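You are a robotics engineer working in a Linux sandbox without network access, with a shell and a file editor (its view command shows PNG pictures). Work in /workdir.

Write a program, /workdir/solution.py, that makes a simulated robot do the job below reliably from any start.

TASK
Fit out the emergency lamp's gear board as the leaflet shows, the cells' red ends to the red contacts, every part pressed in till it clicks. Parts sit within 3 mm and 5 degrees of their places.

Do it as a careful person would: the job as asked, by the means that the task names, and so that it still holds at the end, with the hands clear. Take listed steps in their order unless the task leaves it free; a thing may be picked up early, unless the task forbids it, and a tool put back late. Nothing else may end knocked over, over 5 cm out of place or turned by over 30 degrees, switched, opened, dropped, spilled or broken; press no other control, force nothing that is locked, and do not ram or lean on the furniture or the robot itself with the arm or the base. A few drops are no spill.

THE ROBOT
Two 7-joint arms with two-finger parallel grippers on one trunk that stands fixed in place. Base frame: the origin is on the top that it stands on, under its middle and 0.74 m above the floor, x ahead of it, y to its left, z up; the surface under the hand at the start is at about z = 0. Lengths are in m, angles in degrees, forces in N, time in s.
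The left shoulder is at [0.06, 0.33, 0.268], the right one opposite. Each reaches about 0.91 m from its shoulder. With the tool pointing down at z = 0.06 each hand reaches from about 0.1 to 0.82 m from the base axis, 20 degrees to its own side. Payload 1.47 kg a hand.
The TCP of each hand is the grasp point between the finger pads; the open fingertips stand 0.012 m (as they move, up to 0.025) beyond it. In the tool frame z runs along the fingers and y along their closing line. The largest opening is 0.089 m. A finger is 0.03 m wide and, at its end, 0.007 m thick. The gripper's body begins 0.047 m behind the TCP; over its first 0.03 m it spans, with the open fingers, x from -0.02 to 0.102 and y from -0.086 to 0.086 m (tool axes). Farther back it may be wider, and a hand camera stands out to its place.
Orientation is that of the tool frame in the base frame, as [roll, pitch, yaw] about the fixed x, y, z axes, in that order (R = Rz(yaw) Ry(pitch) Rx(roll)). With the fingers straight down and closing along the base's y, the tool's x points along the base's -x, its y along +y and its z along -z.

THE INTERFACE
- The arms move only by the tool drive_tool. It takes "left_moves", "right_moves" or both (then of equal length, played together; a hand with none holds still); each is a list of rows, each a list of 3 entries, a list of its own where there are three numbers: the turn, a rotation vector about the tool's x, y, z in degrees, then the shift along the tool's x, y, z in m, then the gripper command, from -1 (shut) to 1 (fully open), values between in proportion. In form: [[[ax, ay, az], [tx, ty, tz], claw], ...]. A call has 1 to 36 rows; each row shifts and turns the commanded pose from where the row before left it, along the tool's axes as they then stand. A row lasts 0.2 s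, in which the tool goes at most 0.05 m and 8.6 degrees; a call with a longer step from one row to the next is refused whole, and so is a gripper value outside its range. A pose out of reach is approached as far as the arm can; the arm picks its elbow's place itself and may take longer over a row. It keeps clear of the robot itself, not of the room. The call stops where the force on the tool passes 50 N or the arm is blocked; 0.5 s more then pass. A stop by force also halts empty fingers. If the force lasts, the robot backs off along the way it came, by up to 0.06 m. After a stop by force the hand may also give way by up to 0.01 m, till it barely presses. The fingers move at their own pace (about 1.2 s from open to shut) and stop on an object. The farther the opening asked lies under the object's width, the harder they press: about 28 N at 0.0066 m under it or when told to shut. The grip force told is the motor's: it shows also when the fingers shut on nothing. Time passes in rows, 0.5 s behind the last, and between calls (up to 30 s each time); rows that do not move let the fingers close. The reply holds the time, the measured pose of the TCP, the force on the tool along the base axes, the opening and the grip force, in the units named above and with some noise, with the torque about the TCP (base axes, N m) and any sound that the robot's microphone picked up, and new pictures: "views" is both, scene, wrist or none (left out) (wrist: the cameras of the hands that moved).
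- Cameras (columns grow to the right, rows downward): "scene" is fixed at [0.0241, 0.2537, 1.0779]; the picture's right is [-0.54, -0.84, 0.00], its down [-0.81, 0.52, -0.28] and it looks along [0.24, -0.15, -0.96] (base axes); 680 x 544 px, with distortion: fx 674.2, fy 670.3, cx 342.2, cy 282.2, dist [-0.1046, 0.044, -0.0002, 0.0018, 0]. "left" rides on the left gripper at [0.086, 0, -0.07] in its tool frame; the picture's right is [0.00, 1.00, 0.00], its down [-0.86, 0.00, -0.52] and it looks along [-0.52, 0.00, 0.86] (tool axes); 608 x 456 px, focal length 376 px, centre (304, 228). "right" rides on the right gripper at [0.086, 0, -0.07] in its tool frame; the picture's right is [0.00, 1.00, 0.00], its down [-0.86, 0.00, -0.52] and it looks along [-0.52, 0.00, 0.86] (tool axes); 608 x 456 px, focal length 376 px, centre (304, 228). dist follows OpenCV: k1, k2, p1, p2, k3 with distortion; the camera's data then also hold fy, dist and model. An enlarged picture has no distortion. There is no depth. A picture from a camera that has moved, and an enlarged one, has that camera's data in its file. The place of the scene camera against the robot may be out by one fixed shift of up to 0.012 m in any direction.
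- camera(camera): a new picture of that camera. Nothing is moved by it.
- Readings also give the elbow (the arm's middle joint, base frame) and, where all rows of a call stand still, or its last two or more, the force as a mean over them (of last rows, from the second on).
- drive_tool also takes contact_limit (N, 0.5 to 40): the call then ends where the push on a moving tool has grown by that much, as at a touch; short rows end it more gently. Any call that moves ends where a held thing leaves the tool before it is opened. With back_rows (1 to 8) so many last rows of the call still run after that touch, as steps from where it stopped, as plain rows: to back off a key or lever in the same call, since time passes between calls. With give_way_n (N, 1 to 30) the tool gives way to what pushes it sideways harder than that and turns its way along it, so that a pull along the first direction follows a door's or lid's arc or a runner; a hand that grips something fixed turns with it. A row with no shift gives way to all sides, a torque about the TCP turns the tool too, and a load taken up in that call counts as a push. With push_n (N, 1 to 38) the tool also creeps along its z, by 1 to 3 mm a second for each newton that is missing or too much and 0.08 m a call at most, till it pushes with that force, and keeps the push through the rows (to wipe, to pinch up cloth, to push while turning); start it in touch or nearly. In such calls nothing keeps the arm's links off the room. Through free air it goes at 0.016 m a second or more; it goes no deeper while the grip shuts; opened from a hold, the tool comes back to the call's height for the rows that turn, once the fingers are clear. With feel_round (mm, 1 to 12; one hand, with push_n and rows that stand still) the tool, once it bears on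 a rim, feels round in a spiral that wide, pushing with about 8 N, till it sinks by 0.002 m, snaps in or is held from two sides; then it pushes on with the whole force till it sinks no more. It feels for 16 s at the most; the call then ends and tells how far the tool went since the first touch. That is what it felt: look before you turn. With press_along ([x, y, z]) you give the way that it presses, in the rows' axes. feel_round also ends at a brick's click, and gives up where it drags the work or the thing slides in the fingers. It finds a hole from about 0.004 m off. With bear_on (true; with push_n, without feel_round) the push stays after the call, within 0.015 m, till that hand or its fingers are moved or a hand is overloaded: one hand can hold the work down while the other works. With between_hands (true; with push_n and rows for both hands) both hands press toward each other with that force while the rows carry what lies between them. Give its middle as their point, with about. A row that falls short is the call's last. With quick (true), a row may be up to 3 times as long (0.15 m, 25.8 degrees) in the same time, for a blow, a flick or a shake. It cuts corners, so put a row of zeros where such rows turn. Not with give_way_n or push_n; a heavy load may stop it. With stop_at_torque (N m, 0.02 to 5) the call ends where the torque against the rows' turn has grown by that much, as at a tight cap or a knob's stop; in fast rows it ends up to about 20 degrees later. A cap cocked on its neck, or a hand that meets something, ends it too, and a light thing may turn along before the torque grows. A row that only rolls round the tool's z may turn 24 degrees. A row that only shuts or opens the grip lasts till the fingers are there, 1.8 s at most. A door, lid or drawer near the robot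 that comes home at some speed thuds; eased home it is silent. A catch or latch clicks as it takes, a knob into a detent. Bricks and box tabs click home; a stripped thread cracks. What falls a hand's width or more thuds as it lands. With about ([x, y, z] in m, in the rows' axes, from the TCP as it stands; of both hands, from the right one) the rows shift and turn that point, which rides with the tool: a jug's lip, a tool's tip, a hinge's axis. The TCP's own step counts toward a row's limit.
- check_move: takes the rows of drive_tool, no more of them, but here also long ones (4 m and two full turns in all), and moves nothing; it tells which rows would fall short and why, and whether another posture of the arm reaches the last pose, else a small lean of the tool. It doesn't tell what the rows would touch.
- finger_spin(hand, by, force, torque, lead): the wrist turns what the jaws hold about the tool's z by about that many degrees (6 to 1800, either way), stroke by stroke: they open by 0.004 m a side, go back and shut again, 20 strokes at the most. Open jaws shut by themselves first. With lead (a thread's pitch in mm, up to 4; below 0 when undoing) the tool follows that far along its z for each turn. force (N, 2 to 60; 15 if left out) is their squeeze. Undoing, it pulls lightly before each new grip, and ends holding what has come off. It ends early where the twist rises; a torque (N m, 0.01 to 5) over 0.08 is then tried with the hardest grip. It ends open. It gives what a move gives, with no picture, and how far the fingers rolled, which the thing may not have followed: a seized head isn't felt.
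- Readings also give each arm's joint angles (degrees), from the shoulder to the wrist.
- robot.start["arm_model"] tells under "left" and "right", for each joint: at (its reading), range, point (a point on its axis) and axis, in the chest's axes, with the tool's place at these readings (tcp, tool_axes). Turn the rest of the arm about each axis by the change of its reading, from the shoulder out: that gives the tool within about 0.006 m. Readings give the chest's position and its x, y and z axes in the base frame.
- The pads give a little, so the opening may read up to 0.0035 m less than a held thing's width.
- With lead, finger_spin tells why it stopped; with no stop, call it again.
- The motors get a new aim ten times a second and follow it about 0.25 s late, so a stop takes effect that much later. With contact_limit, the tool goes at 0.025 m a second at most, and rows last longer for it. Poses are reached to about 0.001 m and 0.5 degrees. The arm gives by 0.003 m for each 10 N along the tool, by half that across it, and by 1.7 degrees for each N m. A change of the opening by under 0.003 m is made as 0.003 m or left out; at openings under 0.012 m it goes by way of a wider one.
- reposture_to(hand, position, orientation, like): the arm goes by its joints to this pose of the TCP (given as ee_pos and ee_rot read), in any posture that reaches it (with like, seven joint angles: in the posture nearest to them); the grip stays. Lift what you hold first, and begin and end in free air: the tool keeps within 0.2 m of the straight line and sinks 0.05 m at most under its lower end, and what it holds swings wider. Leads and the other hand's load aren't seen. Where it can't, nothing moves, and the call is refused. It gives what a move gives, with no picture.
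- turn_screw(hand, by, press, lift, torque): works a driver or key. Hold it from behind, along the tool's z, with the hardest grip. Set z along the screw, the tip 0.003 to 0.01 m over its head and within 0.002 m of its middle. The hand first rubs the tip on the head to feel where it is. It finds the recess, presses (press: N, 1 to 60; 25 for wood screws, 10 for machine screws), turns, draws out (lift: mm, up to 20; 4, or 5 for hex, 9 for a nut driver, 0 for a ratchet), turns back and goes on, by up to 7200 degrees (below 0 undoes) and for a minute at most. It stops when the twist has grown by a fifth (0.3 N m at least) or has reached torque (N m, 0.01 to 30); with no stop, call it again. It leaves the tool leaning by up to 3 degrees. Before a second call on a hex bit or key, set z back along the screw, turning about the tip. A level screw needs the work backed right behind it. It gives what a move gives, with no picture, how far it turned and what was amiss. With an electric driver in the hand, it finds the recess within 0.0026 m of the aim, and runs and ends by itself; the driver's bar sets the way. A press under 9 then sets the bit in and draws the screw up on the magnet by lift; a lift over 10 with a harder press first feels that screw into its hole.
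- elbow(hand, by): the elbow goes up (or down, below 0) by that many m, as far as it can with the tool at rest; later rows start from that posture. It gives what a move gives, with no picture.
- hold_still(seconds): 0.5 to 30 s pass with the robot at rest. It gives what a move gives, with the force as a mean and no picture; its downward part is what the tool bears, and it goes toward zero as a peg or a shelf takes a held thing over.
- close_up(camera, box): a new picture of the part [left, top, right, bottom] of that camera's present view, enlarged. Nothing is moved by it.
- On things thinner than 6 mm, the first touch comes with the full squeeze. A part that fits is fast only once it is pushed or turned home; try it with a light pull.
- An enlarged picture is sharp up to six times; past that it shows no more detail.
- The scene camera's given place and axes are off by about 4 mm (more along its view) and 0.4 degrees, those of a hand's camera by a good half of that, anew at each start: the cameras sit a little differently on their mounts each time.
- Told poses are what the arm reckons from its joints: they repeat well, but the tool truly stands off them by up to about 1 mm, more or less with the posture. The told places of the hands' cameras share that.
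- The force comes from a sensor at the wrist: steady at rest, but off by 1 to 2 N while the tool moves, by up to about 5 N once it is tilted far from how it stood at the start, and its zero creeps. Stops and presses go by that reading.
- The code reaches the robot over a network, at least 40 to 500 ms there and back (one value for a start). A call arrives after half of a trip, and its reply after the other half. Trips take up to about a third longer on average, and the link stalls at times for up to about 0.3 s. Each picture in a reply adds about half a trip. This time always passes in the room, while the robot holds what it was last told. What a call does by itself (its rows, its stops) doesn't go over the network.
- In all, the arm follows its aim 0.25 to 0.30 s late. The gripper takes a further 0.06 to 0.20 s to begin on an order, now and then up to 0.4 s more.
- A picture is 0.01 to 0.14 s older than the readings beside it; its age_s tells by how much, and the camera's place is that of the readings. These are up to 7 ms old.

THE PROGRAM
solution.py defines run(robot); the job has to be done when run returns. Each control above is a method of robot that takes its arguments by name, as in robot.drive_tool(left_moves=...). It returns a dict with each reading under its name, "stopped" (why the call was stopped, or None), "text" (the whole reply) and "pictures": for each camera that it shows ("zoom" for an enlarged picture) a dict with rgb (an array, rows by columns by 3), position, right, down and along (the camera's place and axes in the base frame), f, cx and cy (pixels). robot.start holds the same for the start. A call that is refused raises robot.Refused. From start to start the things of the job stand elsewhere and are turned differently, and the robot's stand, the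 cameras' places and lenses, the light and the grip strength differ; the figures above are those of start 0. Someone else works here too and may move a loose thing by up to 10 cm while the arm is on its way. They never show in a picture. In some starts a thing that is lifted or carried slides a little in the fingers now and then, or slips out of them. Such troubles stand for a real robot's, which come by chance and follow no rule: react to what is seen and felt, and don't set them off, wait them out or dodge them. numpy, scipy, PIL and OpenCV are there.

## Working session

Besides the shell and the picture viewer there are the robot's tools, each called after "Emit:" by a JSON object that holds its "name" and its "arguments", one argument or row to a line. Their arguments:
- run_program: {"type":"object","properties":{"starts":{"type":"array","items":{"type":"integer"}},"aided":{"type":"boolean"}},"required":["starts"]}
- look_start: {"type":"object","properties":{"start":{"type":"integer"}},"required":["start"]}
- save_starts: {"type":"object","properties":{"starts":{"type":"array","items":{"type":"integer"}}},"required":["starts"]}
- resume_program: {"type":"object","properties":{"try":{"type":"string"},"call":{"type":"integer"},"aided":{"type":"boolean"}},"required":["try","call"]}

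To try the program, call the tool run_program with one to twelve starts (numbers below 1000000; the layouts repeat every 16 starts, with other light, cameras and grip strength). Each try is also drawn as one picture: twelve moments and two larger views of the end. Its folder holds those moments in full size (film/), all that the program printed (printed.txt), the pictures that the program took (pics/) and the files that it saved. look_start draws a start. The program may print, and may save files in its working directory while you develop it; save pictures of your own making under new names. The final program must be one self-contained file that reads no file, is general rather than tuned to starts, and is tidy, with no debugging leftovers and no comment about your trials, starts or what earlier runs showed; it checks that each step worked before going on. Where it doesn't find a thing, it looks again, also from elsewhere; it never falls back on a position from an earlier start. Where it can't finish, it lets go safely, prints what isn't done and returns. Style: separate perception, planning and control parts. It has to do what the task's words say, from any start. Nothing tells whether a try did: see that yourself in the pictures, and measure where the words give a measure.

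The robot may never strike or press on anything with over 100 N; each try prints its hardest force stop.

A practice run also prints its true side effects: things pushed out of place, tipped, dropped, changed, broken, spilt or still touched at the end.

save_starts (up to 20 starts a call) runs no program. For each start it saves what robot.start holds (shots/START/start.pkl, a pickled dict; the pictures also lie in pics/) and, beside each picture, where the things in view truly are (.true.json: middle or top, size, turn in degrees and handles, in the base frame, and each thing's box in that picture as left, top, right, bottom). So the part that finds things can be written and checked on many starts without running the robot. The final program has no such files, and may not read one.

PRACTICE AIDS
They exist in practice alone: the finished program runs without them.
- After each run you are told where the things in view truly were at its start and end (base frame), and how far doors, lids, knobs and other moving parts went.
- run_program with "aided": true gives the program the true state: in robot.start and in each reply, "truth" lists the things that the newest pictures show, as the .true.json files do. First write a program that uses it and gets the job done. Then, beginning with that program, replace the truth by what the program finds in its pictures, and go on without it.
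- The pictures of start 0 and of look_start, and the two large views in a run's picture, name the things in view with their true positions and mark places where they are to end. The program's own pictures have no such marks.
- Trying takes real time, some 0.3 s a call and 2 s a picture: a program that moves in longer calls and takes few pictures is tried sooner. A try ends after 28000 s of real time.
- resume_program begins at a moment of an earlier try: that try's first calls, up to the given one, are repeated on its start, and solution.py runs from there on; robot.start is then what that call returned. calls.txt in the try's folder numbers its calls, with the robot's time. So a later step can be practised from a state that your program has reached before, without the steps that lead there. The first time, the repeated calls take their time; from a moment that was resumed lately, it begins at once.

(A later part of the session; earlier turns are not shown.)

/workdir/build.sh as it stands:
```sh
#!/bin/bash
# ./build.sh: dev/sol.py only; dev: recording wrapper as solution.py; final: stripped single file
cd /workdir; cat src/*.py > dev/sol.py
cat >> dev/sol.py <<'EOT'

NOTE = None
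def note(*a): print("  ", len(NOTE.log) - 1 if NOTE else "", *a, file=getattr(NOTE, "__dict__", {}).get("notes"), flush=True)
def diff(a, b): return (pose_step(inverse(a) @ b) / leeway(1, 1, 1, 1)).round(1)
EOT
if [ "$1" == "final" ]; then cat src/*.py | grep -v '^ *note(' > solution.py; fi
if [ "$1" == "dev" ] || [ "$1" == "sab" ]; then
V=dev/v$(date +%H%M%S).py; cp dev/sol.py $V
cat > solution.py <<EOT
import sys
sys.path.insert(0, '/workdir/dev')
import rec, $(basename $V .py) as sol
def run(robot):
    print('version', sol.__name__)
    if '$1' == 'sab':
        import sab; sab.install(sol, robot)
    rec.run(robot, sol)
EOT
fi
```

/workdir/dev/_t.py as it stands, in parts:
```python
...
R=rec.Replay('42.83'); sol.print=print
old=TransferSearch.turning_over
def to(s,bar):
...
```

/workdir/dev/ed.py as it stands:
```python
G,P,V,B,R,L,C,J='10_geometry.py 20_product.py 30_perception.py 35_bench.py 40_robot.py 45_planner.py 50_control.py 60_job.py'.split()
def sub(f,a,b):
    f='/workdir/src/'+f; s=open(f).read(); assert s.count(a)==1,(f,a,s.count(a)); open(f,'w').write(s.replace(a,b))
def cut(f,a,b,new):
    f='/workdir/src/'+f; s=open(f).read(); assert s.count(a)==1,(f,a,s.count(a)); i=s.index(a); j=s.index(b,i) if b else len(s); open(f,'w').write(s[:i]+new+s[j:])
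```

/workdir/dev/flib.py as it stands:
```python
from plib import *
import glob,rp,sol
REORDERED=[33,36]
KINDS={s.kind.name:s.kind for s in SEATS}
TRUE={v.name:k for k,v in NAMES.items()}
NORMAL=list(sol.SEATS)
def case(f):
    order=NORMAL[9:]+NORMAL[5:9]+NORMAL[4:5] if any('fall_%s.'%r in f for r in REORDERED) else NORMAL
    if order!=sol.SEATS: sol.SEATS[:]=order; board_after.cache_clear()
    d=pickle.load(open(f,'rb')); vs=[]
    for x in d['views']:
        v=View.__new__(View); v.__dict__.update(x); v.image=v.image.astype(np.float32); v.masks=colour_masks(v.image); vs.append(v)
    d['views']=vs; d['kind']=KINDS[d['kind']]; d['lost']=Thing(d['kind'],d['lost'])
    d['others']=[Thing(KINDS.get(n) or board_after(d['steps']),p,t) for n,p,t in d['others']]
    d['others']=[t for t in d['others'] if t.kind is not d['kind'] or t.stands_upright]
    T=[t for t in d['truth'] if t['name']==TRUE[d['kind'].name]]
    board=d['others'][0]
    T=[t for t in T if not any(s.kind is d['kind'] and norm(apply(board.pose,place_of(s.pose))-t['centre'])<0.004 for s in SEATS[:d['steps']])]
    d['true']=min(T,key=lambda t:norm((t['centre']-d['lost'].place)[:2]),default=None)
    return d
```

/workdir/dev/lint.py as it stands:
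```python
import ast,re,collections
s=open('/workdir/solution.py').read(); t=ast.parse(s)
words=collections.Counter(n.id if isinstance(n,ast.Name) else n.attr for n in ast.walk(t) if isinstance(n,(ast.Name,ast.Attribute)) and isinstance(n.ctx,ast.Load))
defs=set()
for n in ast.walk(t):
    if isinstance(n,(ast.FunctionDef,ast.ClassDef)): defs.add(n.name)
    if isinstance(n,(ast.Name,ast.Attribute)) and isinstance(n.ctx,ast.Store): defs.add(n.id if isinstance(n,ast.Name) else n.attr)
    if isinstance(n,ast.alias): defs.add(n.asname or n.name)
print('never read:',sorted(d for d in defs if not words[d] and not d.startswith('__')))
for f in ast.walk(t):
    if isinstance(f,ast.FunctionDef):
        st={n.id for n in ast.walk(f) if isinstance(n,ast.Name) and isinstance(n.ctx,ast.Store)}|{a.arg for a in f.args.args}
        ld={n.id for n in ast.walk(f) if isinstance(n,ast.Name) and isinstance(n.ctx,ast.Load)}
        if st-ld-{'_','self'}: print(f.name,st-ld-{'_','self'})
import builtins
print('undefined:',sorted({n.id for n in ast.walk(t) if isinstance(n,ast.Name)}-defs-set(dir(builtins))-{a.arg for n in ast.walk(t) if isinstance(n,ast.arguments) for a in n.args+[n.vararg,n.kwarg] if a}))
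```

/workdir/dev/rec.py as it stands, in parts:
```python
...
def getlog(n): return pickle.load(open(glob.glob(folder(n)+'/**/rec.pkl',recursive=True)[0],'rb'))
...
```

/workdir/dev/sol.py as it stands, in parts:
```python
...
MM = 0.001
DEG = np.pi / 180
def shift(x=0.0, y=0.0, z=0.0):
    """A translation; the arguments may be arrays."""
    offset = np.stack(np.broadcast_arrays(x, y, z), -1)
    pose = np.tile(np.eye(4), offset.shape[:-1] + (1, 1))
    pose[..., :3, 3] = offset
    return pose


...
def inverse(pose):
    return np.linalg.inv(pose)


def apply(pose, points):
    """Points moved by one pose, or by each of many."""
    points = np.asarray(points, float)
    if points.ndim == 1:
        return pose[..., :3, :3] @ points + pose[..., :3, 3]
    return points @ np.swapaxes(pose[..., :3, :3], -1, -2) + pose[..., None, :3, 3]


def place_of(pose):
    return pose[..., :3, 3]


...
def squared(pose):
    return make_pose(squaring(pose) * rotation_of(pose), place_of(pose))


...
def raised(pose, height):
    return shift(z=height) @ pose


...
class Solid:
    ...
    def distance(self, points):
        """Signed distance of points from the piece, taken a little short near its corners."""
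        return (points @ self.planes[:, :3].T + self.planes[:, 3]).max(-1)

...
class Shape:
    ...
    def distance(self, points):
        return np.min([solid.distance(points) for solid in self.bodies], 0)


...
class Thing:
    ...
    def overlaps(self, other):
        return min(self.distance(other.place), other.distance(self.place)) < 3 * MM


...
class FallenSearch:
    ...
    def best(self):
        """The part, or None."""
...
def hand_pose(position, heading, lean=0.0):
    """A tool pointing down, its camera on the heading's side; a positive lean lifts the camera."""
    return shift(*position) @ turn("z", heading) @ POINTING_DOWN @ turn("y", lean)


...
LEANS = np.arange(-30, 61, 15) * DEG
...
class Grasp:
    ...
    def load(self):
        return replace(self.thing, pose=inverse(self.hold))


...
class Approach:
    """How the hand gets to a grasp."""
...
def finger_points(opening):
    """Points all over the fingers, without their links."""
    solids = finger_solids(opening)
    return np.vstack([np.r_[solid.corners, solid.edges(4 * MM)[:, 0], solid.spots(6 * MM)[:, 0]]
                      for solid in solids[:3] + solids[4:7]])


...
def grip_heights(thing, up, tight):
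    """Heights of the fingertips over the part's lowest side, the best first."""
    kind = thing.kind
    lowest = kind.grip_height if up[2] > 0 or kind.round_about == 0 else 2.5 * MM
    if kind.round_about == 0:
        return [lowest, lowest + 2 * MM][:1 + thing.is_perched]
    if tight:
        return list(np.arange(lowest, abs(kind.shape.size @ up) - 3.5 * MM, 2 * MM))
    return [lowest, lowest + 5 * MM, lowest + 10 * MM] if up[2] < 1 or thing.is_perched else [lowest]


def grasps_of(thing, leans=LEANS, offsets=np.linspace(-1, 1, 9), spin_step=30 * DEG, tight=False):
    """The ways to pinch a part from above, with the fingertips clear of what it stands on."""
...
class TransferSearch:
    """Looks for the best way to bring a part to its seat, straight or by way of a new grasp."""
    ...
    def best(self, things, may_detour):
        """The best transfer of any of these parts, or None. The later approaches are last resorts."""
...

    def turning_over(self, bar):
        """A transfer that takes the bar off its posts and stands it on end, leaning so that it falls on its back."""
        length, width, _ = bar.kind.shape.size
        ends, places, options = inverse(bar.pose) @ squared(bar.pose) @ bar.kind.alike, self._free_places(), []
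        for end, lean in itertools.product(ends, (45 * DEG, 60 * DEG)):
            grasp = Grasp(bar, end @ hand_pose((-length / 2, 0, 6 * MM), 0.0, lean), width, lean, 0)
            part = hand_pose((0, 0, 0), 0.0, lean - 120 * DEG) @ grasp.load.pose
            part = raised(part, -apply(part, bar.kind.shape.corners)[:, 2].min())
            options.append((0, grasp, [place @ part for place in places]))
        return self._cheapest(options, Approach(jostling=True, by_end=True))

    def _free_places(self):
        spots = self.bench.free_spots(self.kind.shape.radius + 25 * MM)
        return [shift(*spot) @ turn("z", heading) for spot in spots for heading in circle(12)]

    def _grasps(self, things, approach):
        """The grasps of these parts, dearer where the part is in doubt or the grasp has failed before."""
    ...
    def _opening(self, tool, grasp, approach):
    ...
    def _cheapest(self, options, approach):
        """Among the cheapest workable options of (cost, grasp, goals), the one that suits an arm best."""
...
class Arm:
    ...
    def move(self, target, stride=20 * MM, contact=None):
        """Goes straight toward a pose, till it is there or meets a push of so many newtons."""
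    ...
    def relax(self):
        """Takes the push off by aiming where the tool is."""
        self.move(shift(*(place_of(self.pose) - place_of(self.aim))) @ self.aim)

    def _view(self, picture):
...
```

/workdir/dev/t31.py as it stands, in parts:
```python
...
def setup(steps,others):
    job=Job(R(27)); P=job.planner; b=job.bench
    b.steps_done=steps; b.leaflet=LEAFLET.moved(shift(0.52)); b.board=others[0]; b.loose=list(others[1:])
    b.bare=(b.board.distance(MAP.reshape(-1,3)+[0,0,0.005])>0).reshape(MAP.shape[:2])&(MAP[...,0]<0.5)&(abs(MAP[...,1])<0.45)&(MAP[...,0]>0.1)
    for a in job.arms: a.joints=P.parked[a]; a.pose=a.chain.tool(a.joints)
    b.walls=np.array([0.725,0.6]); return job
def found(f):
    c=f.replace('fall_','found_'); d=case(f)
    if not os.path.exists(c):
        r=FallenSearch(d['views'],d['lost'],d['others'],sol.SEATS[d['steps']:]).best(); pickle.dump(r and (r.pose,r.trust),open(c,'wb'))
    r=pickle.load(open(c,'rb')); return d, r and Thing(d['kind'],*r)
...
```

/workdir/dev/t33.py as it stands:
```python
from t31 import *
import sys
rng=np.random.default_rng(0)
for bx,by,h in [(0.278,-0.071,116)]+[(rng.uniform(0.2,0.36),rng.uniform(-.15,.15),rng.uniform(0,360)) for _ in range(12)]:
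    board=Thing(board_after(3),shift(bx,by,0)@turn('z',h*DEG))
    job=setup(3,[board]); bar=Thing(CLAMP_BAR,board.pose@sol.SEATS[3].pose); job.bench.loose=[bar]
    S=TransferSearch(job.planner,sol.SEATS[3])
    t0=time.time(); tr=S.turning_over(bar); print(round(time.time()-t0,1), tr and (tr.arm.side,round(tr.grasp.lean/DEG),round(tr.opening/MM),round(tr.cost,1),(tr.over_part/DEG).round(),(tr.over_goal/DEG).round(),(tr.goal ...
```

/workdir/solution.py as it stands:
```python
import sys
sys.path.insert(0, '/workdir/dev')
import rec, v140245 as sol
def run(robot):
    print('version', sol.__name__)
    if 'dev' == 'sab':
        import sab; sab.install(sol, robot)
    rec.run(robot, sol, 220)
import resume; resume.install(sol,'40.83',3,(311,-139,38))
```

View /workdir/pics/a.png

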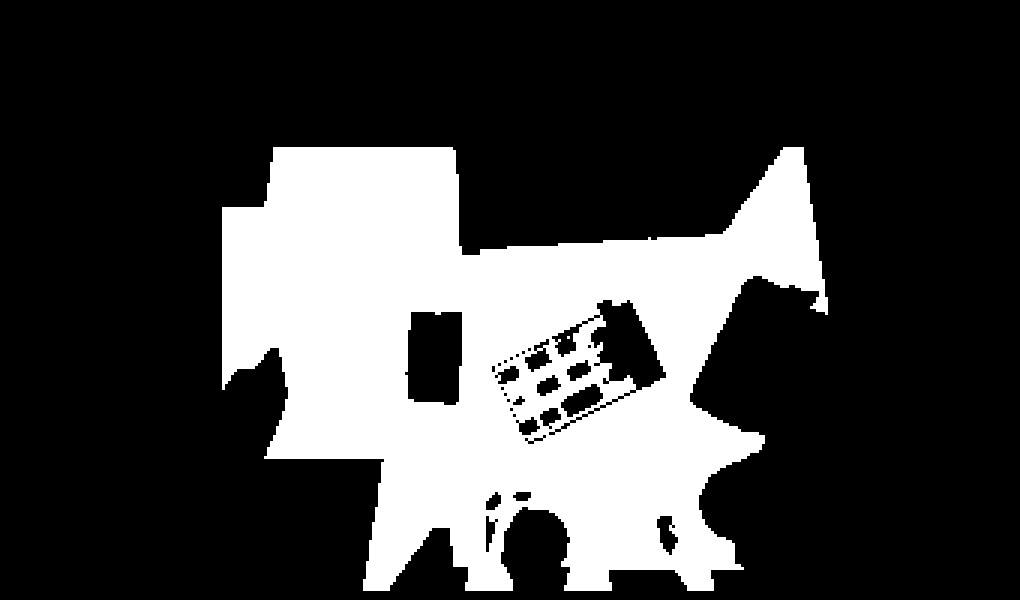

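```bash
cd /workdir/dev && cat > _e.py <<'EOF'
from ed import *
cut(L, '    def turning_over(self, bar):', '    def _free_places(self):', '''    def turning_over(self, bar):
        """A transfer that takes the bar off its posts and stands it on end, leaning so that it falls on its back."""
        length, width, _ = bar.kind.shape.size
        ends, places, options = inverse(bar.pose) @ squared(bar.pose) @ bar.kind.alike, self._free_places(), []
        for end, lean in itertools.product(ends, LEANS[LEANS != 0]):
            over_end = (-length / 2, 0, 4 * MM + 9 * MM * np.cos(lean) ** 2)
            grasp = Grasp(bar, end @ hand_pose(over_end, np.pi * (lean < 0), lean), width, lean, 0)
            part = hand_pose((0, 0, 0), 0.0, lean - np.sign(lean) * 108 * DEG) @ grasp.load.pose
            part = raised(part, -apply(part, bar.kind.shape.corners)[:, 2].min())
            options.append((0, grasp, [place @ part for place in places]))
        return self._cheapest(options, Approach(jostling=True, by_end=True))

''')
EOF
python _e.py && cd .. && ./build.sh && cd dev && python t33.py && cat >> _t.py <<'EOF'
EOF
sed -i 's/^old=TransferSearch.turning_over/import sol as new; old=lambda s,bar: (lambda tr: tr and (tr.arm.side,tr.grasp.lean\/DEG,tr.cost,tr.over_part\/DEG,tr.over_goal\/DEG,tr.goal))(new.TransferSearch.turning_over(s,bar))/' _t.py && python _t.py 2>&1 | tail -8
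```

```text
3.3 ('left', 45, 30, np.float64(1.2), array([  -3.,   52.,   55.,   97.,    2.,   65., -110.]), array([ 31.,  25.,  -0., 102.,   0., 116.,   0.]), array([0.301, 0.189, 0.062]))
4.8 ('left', -15, 30, np.float64(1.2), array([72., 28., -3., 99., -0., 68., -6.]), array([ 89.,  63., -56.,  95.,  -7., 126., 129.]), array([0.309, 0.202, 0.062]))
2.6 ('right', -30, 30, np.float64(1.3), array([66., 45., 13., 74.,  0., 91., 18.]), array([ 87.,  76., -60.,  53.,  -4., 126., 117.]), array([ 0.4  , -0.03 ,  0.062]))
5.0 ('right', 30, 30, np.float64(1.4), array([ 85.,  49., -29.,  73.,   1.,  84., 135.]), array([ 58.,  29.,  -3., 105.,  -5., 123.,  -5.]), array([ 0.21 , -0.151,  0.062]))
5.4 ('right', -15, 30, np.float64(1.3), array([ 75.,  31.,  -8.,  95.,  -2.,  68., -22.]), array([ 86.,  64., -53.,  89.,  -6., 130., 131.]), array([ 0.309, -0.177,  0.062]))
4.8 ('left', 30, 30, np.float64(1.3), array([  24.,   43.,   26.,   81.,    1.,   83., -141.]), array([ 65.,  39., -10.,  89.,  -2., 130.,  -9.]), array([0.235, 0.101, 0.062]))
4.9 ('right', -15, 30, np.float64(1.4), array([ 81.,  37., -14.,  87.,  -0.,  69., -36.]), array([ 84.,  69., -52.,  74.,  -4., 139., 130.]), array([ 0.309, -0.127,  0.062]))
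4.3 ('left', -15, 30, np.float64(1.3), array([ 79.,  17.,  -5., 116.,   0.,  62.,  -6.]), array([ 92.,  63., -55.,  93.,  -4., 129., 131.]), array([0.284, 0.177, 0.062]))
3.9 ('left', -30, 30, np.float64(1.4), array([ 37.,  15.,   7., 121.,   2.,  74.,   6.]), array([ 83.,  77., -53.,  42.,  -7., 133., 120.]), array([0.375, 0.005, 0.062]))
5.4 ('left', -30, 30, np.float64(1.4), array([ 89.,  31., -19.,  99.,  -1.,  80., -20.]), array([120.,  49., -63., 112.,  -8., 107., 132.]), array([0.275, 0.155, 0.062]))
3.4 ('right', 30, 30, np.float64(1.2), array([   2.,   42.,   42.,   95.,    2.,   60., -107.]), array([ 34.,  32.,   1., 101.,   6., 125.,   5.]), array([ 0.249, -0.165,  0.062]))
5.4 ('left', -15, 30, np.float64(1.3), array([54., 30.,  7., 97.,  2., 67., 18.]), array([ 98.,  60., -58., 104.,  -3., 125., 131.]), array([0.259, 0.202, 0.062]))
3.4 ('right', -15, 30, np.float64(1.3), array([ 30.,  17.,   9., 117.,   2.,  61.,  16.]), array([ 95.,  59., -60., 110.,  -7., 118., 129.]), array([ 0.284, -0.252,  0.062]))
45 0.03 [False, False]
60 0.03 [False, False]
('left', np.float64(29.999999999999996), np.float64(1.2723963200368311), array([   6.98073856,   38.12112182,   44.88259071,  102.33926741,
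          3.18401141,   58.20549701, -109.11127839]), array([-14.64344386,  78.46948318,  81.79035886, 124.38412776,
         1.93293841,  40.64422793,  83.63843017]), array([[ 0.26898668,  0.48622916,  0.83140085,  0.12401842],
       [ 0.15528363, -0.87381613,  0.46079536, -0.19000047],
       [ 0.95054361,  0.00515512, -0.31054833,  0.0622735 ],
       [ 0.        ,  0.        ,  0.        ,  1.        ]]))
```

```bash
cd /workdir/dev && cat > _e.py <<'EOF'
from ed import *
sub(L, "options.append((0, grasp, [place @ part for place in places]))", "options.append((np.cos(lean), grasp, [place @ part for place in places]))")
sub(C, '''        """Takes the push off by aiming where the tool is."""
        self.move(shift(*(place_of(self.pose) - place_of(self.aim))) @ self.aim)
''', '''        """Takes the push off by aiming where the tool is."""
        self.move(shift(*(place_of(self.pose) - place_of(self.aim))) @ self.aim, stride=6 * MM)
''')
EOF
python _e.py && cd .. && ./build.sh dev && sed -i 's/rec.run(robot, sol)/rec.run(robot, sol, 200)/' solution.py && echo "import resume; resume.install(sol,'40.83',3,(311,-139,38))" >> solution.py
```

```text
(no output)
```

Emit:
{"name": "resume_program", "arguments": {
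  "try": "040_start83",
  "call": 418,
  "aided": true
}}

```text
start 83: the program ran to its end; ended at 998 s after 162 calls; force stops 0; side effects: none; picture: runs/043_start83/film.png
truly, at the start (base frame, m): gear board middle [0.278, -0.071, 0.022], turned 116.0 degrees; charger module middle [0.326, -0.474, 0.019], turned -115.0 degrees; plug-in relay middle [0.374, -0.37, 0.019], turned -114.0 degrees; plug-in relay middle [0.252, -0.468, 0.019], turned -116.0 degrees; mains fuse middle [0.31, -0.347, 0.016], turned -112.0 degrees; battery fuse middle [0.218, -0.384, 0.016], turned -118.0 degrees; narrow terminal block middle [0.189, -0.441, 0.015], turned -111.0 degrees; medium terminal block middle [0.279, -0.408, 0.015], turned -119.0 degrees; wide terminal block middle [0.246, -0.318, 0.015], turned -110.0 degrees; battery cell middle [0.132, 0.229, 0.009], turned -143.0 degrees; battery cell middle [0.423, 0.13, 0.009], turned 178.0 degrees; test button cap middle [0.07, 0.068, 0.007], turned 157.0 degrees; leaflet middle [0.587, -0.078, 0.133], turned -87.0 degrees; cell rack middle [0.302, 0.172, 0.005], turned -92.0 degrees; reflector cup middle [0.337, -0.89, 0.021], turned -90.0 degrees; reflector cup middle [0.409, -0.888, 0.021], turned -90.0 degrees
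truly, at the end (base frame, m): gear board middle [0.278, -0.072, 0.022], turned 116.0 degrees; charger module middle [0.326, -0.474, 0.019], turned -115.0 degrees; plug-in relay middle [0.374, -0.37, 0.019], turned -114.0 degrees; plug-in relay middle [0.252, -0.468, 0.019], turned -116.0 degrees; mains fuse middle [0.31, -0.347, 0.016], turned -112.0 degrees; battery fuse middle [0.218, -0.384, 0.016], turned -118.0 degrees; narrow terminal block middle [0.189, -0.441, 0.015], turned -111.0 degrees; medium terminal block middle [0.279, -0.408, 0.015], turned -119.0 degrees; wide terminal block middle [0.246, -0.318, 0.015], turned -110.0 degrees; battery cell middle [0.339, -0.126, 0.024], turned 116.0 degrees; battery cell middle [0.311, -0.139, 0.024], turned 116.0 degrees; battery cell middle [0.283, -0.153, 0.025], turned 115.0 degrees; cell clamp bar middle [0.311, -0.139, 0.038], turned 116.0 degrees; test button cap middle [0.07, 0.068, 0.007], turned 157.0 degrees
version v141600
calls 163 real 347 cpu 21 home 1
clamp bar: it has not clicked. | clamp bar: it has not clicked. | clamp bar: it doesn't click in. | clamp bar: the left arm refused a move.
```

```bash
cd /workdir && cut -c1-220 runs/043_start83/notes.txt | sed -n 24,100p; python - <<'EOF'
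import sys; sys.path.insert(0,'dev')
import rec
L=rec.getlog('43.83')
for i,e in enumerate(L):
    if isinstance(e[2],str): print(i,e[0],e[1],e[2][:300])
EOF
```

```text
   88 at 
   96 fallen 1.13 0.97 1.05
   96 found clamp bar [ 311. -139.   39.] (array([ 311.4, -139.1,   39.5]), 8, np.float64(0.97))
   96 plan left [ 311. -139.   40.] [   7.   38.   45.  102.    3.   58. -109.] 1.7
   98 pick left [ 311.4 -139.1   39.5] 25 8 0.97 lean 30 cost 1.7 False
   102 refit 0.97 [-0.6  0.1 -0.4  2.3  0.2  0. ]
   118 no way
   119 no way
   120 no way
Setback with the clamp bar: the left arm refused a move.
   120 at 
   127 fallen 1.22 1.0 1.11
   127 found clamp bar [245. 324.  63.] (array([299. , 323.8,   5.4]), 6, np.float64(1.0))
   127 plan left [299. 324.   5.] [  4. -36.  -9. 172.   0.  44.  -4.] 1.5
   130 pick left [299.  323.8   5.4] -180 6 1.0 lean 0 cost 1.5 True
   134 refit 0.96 [-0.2 -0.2 -0.2 -1.   0.4  0. ]
   140 refit 0.97 [-0.1  0.1 -0.  -0.1 -0.2  0. ]
   143 refit 0.97 [-0.  -0.   0.  -0.1 -0.  -0. ]
   143 board 0.98 [ 0.1 -0.5  0.2  0.  -0.  -0. ]
   145 touch [ 0.4  0.1 -1.5 -0.1 -0.1 -0.1] [-0.9  1.   2.1]
   152 top 1.5
   157 press 1.2 [-1.5  1.8 16.7] 1
   160 check 1.0 [ 0.3  0.   0.2 -0.  -0.3 -0.1] 0.4 True
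clamp bar is home
118 reposture_to {'hand': 'left', 'position': [0.23392655503509008, 0.315025868973489, 0.14824150073880885], 'orientation': [180.0, -9.999999999999975, 40.00000000000001], 'like': [-12.926432380457314, -87.69428329261738, 32.002692527624134, 179.18449231904302, 27.309939260229378, 79.53132512678262, 27.999999999999975]} it found no way there; nothing moved
119 reposture_to {'hand': 'left', 'position': [0.23392655503509008, 0.315025868973489, 0.14824150073880885], 'orientation': [180.0, -9.999999999999975, 40.00000000000001], 'like': [-12.926432380457314, -87.69428329261738, 32.002692527624134, 179.18449231904302, 27.309939260229378, 79.53132512678262, 27.999999999999975]} it found no way there; nothing moved
120 reposture_to {'hand': 'left', 'position': [0.23392655503509008, 0.315025868973489, 0.14824150073880885], 'orientation': [180.0, -9.999999999999975, 40.00000000000001], 'like': [-12.926432380457314, -87.69428329261738, 32.002692527624134, 179.18449231904302, 27.309939260229378, 79.53132512678262, 27.999999999999975]} it found no way there; nothing moved
```

View /workdir/runs/043_start83/film.png

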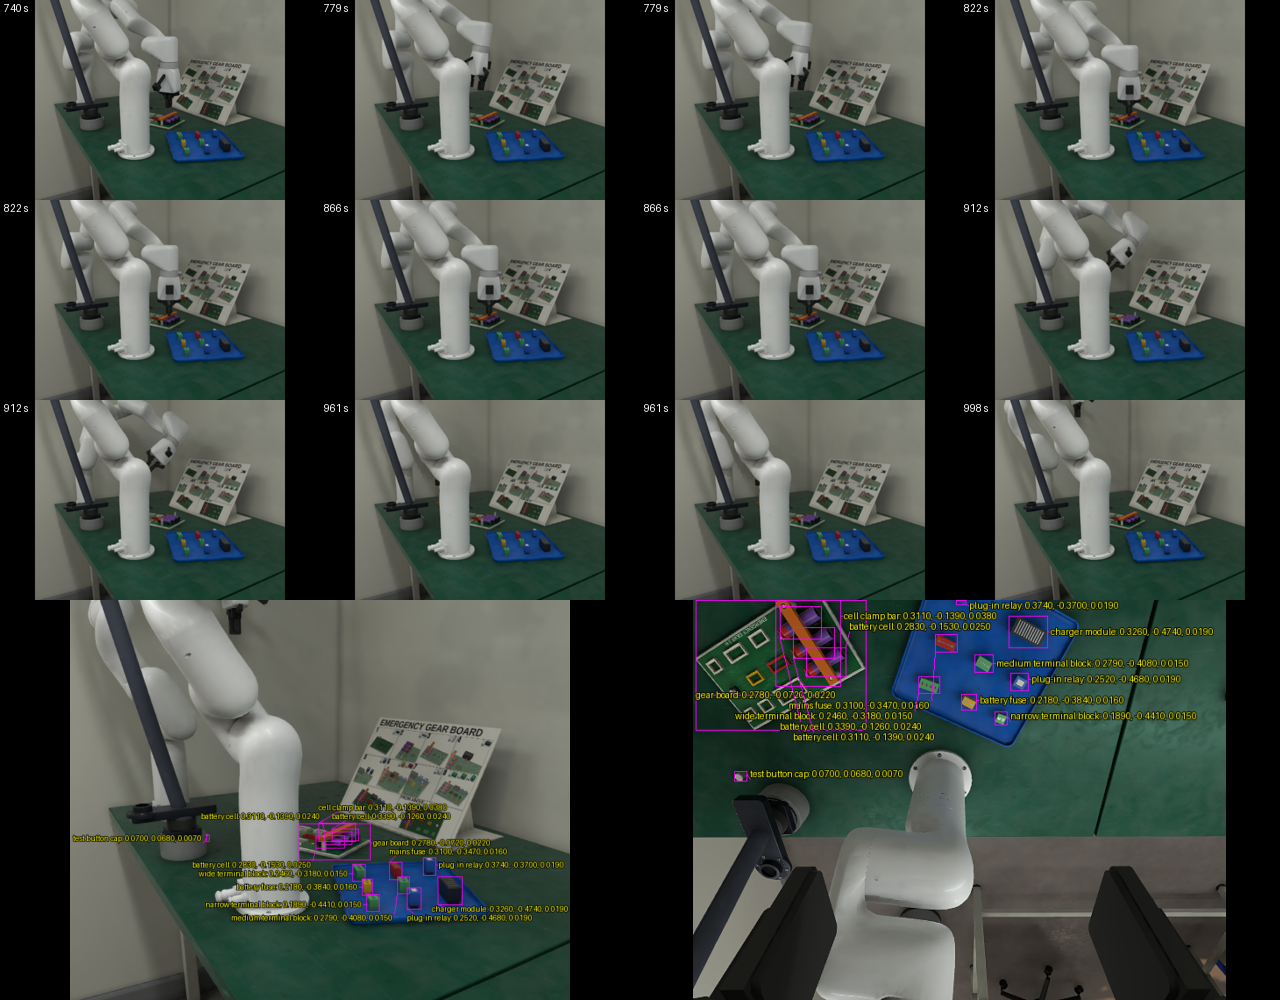

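```bash
cd /workdir/dev && cat > _t.py <<'EOF'
from t31 import *
d,t=found('/workdir/data/fall_40.87_0064.pkl')
job=setup(d['steps'],d['others']); b=job.bench.board
print(np.round(inverse(b.pose)@t.pose,3))
for H in ([5.5,7.5],[5.5,7.5,8.5,9.5]):
  sol.grip_heights=lambda thing,up,tight: [h*MM for h in H]
  for n in (19,37):
    gs=list(grasps_of(t,offsets=np.linspace(-1.8,1.8,n),tight=True))
    res=[]
    for g in gs:
        tips=apply(g.pose,finger_points(g.width+4*MM))
        res.append((round(b.distance(tips).min()/MM,1),round(g.lean/DEG),round(g.width/MM),round(g.cost,1),(g.hold[:3,3]/MM).round().tolist()))
    print(H,n,len(gs),sorted(res,reverse=True)[:4])
EOF
python _t.py
```

```text
[[ 0.089 -0.945  0.315 -0.074]
 [ 0.996  0.088 -0.019  0.006]
 [-0.01   0.315  0.949  0.019]
 [ 0.     0.     0.     1.   ]]
[5.5, 7.5] 19 774 [(np.float64(0.8), 30, 64, np.float64(7.6), [0.0, -4.0, 23.0]), (np.float64(0.7), 0, 64, np.float64(3.7), [0.0, -7.0, 19.0]), (np.float64(0.6), 0, 64, np.float64(4.7), [0.0, -7.0, 21.0]), (np.float64(0.4), 15, 64, np.float64(5.6), [0.0, -9.0, 23.0])]
[5.5, 7.5] 37 1528 [(np.float64(0.9), 30, 64, np.float64(7.4), [0.0, -3.0, 23.0]), (np.float64(0.8), 30, 64, np.float64(7.6), [0.0, -4.0, 23.0]), (np.float64(0.7), 0, 64, np.float64(3.7), [0.0, -7.0, 19.0]), (np.float64(0.7), -15, 64, np.float64(5.8), [0.0, -3.0, 21.0])]
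[5.5, 7.5, 8.5, 9.5] 19 1356 [(np.float64(0.8), 30, 64, np.float64(9.8), [0.0, -3.0, 25.0]), (np.float64(0.8), 30, 64, np.float64(8.7), [0.0, -4.0, 24.0]), (np.float64(0.8), 30, 64, np.float64(7.6), [0.0, -4.0, 23.0]), (np.float64(0.7), 45, 18, np.float64(7.6), [-13.0, 8.0, 24.0])]
[5.5, 7.5, 8.5, 9.5] 37 2671 [(np.float64(0.9), 30, 64, np.float64(9.6), [0.0, -2.0, 24.0]), (np.float64(0.9), 30, 64, np.float64(8.5), [0.0, -2.0, 23.0]), (np.float64(0.9), 30, 64, np.float64(7.4), [0.0, -3.0, 23.0]), (np.float64(0.8), 30, 64, np.float64(9.8), [0.0, -3.0, 25.0])]
```

```bash
cd /workdir/dev && cat > _t.py <<'EOF'
from t31 import *
d,t=found('/workdir/data/fall_40.87_0064.pkl')
job=setup(d['steps'],d['others']); b=job.bench.board
job.bench.loose=[x for x in job.bench.loose if not x.overlaps(t)]+[t]
for H in ([5.5,7.5],[5.5,7.5,8.5,9.5]):
    sol.grip_heights=lambda thing,up,tight: [h*MM for h in H]
    S=TransferSearch(job.planner,sol.SEATS[0]); ap=APPROACHES[-1]
    gs=S._grasps([t],ap)
    ok=[g for g in gs if S._opening(g.pose,g,ap)]
    print(len(gs),len(ok),[(round(g.lean/DEG),round(g.width/MM),round(g.cost,1)) for g in ok])
    for g in gs:
        c=[round(b.distance(apply(g.pose,finger_points(g.width+k*MM))).min()/MM,1) for k in (0,4,8)]
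        if c[1]>0.3: print(round(g.lean/DEG),round(g.width/MM),c)
    tr=S.best([t],True); print(tr and (tr.grasp.lean/DEG,tr.grasp.width,tr.opening,tr.to_seat))
EOF
python _t.py
```

```text
774 0 []
0 64 [np.float64(-0.0), np.float64(0.7), np.float64(-0.2)]
0 64 [np.float64(-0.0), np.float64(0.6), np.float64(-0.3)]
0 64 [np.float64(0.0), np.float64(0.4), np.float64(-1.2)]
0 64 [np.float64(0.1), np.float64(0.4), np.float64(-1.2)]
15 64 [np.float64(0.1), np.float64(0.4), np.float64(-1.2)]
30 64 [np.float64(-1.3), np.float64(0.8), np.float64(-0.2)]
None
1356 3 [(60, 18, np.float64(9.0)), (60, 18, np.float64(11.0)), (45, 18, np.float64(7.6))]
-30 64 [np.float64(-1.1), np.float64(0.4), np.float64(-0.1)]
-15 64 [np.float64(0.0), np.float64(0.6), np.float64(-0.9)]
-15 64 [np.float64(0.0), np.float64(0.6), np.float64(-0.2)]
0 64 [np.float64(-0.0), np.float64(0.7), np.float64(-0.2)]
0 64 [np.float64(-0.0), np.float64(0.6), np.float64(-0.3)]
0 64 [np.float64(-0.0), np.float64(0.6), np.float64(-0.3)]
0 64 [np.float64(-0.0), np.float64(0.6), np.float64(-0.3)]
0 64 [np.float64(0.0), np.float64(0.4), np.float64(-1.2)]
0 64 [np.float64(0.1), np.float64(0.4), np.float64(-1.2)]
0 64 [np.float64(0.2), np.float64(0.4), np.float64(-1.2)]
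0 64 [np.float64(0.2), np.float64(0.4), np.float64(-1.2)]
15 64 [np.float64(0.1), np.float64(0.4), np.float64(-1.2)]
15 64 [np.float64(0.1), np.float64(0.4), np.float64(-1.2)]
15 64 [np.float64(0.1), np.float64(0.4), np.float64(-1.2)]
30 64 [np.float64(0.1), np.float64(0.6), np.float64(-0.1)]
30 64 [np.float64(-1.3), np.float64(0.8), np.float64(-0.2)]
30 64 [np.float64(-1.3), np.float64(0.8), np.float64(-0.2)]
30 64 [np.float64(-1.3), np.float64(0.8), np.float64(-0.2)]
60 18 [np.float64(0.4), np.float64(0.4), np.float64(0.3)]
60 18 [np.float64(1.4), np.float64(0.6), np.float64(0.3)]
45 18 [np.float64(1.0), np.float64(0.7), np.float64(0.5)]
(np.float64(45.0), np.float64(0.0183), np.float64(0.0263), False)
```

```bash
cd /workdir/dev && cat > _e.py <<'EOF'
from ed import *
sub(L, '''        return [lowest, lowest + 2 * MM][:1 + thing.is_perched]
''', '''        return [lowest + more * MM for more in ((0, 2, 3, 4) if tight else (0, 2) if thing.is_perched else (0,))]
''')
EOF
python _e.py && cd .. && ./build.sh && cd dev && python t31.py 40.87_0064 -v && cd .. && ./build.sh final && python dev/lint.py; awk 'length>120 {print FILENAME": "FNR": "length}' solution.py; wc solution.py
```

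```text
40.87_0064 cell           [264.2  -9.1  19.6] yaw 74.9 tilt 18.2 trust 1.00 board [-74.   6.  19.] 11s left seat False open 8 lean 45 cost 12.9
0 of 1
never read: ['_']
undefined: ['refusal', 'setback']
  2447  14534 123040 solution.py
```

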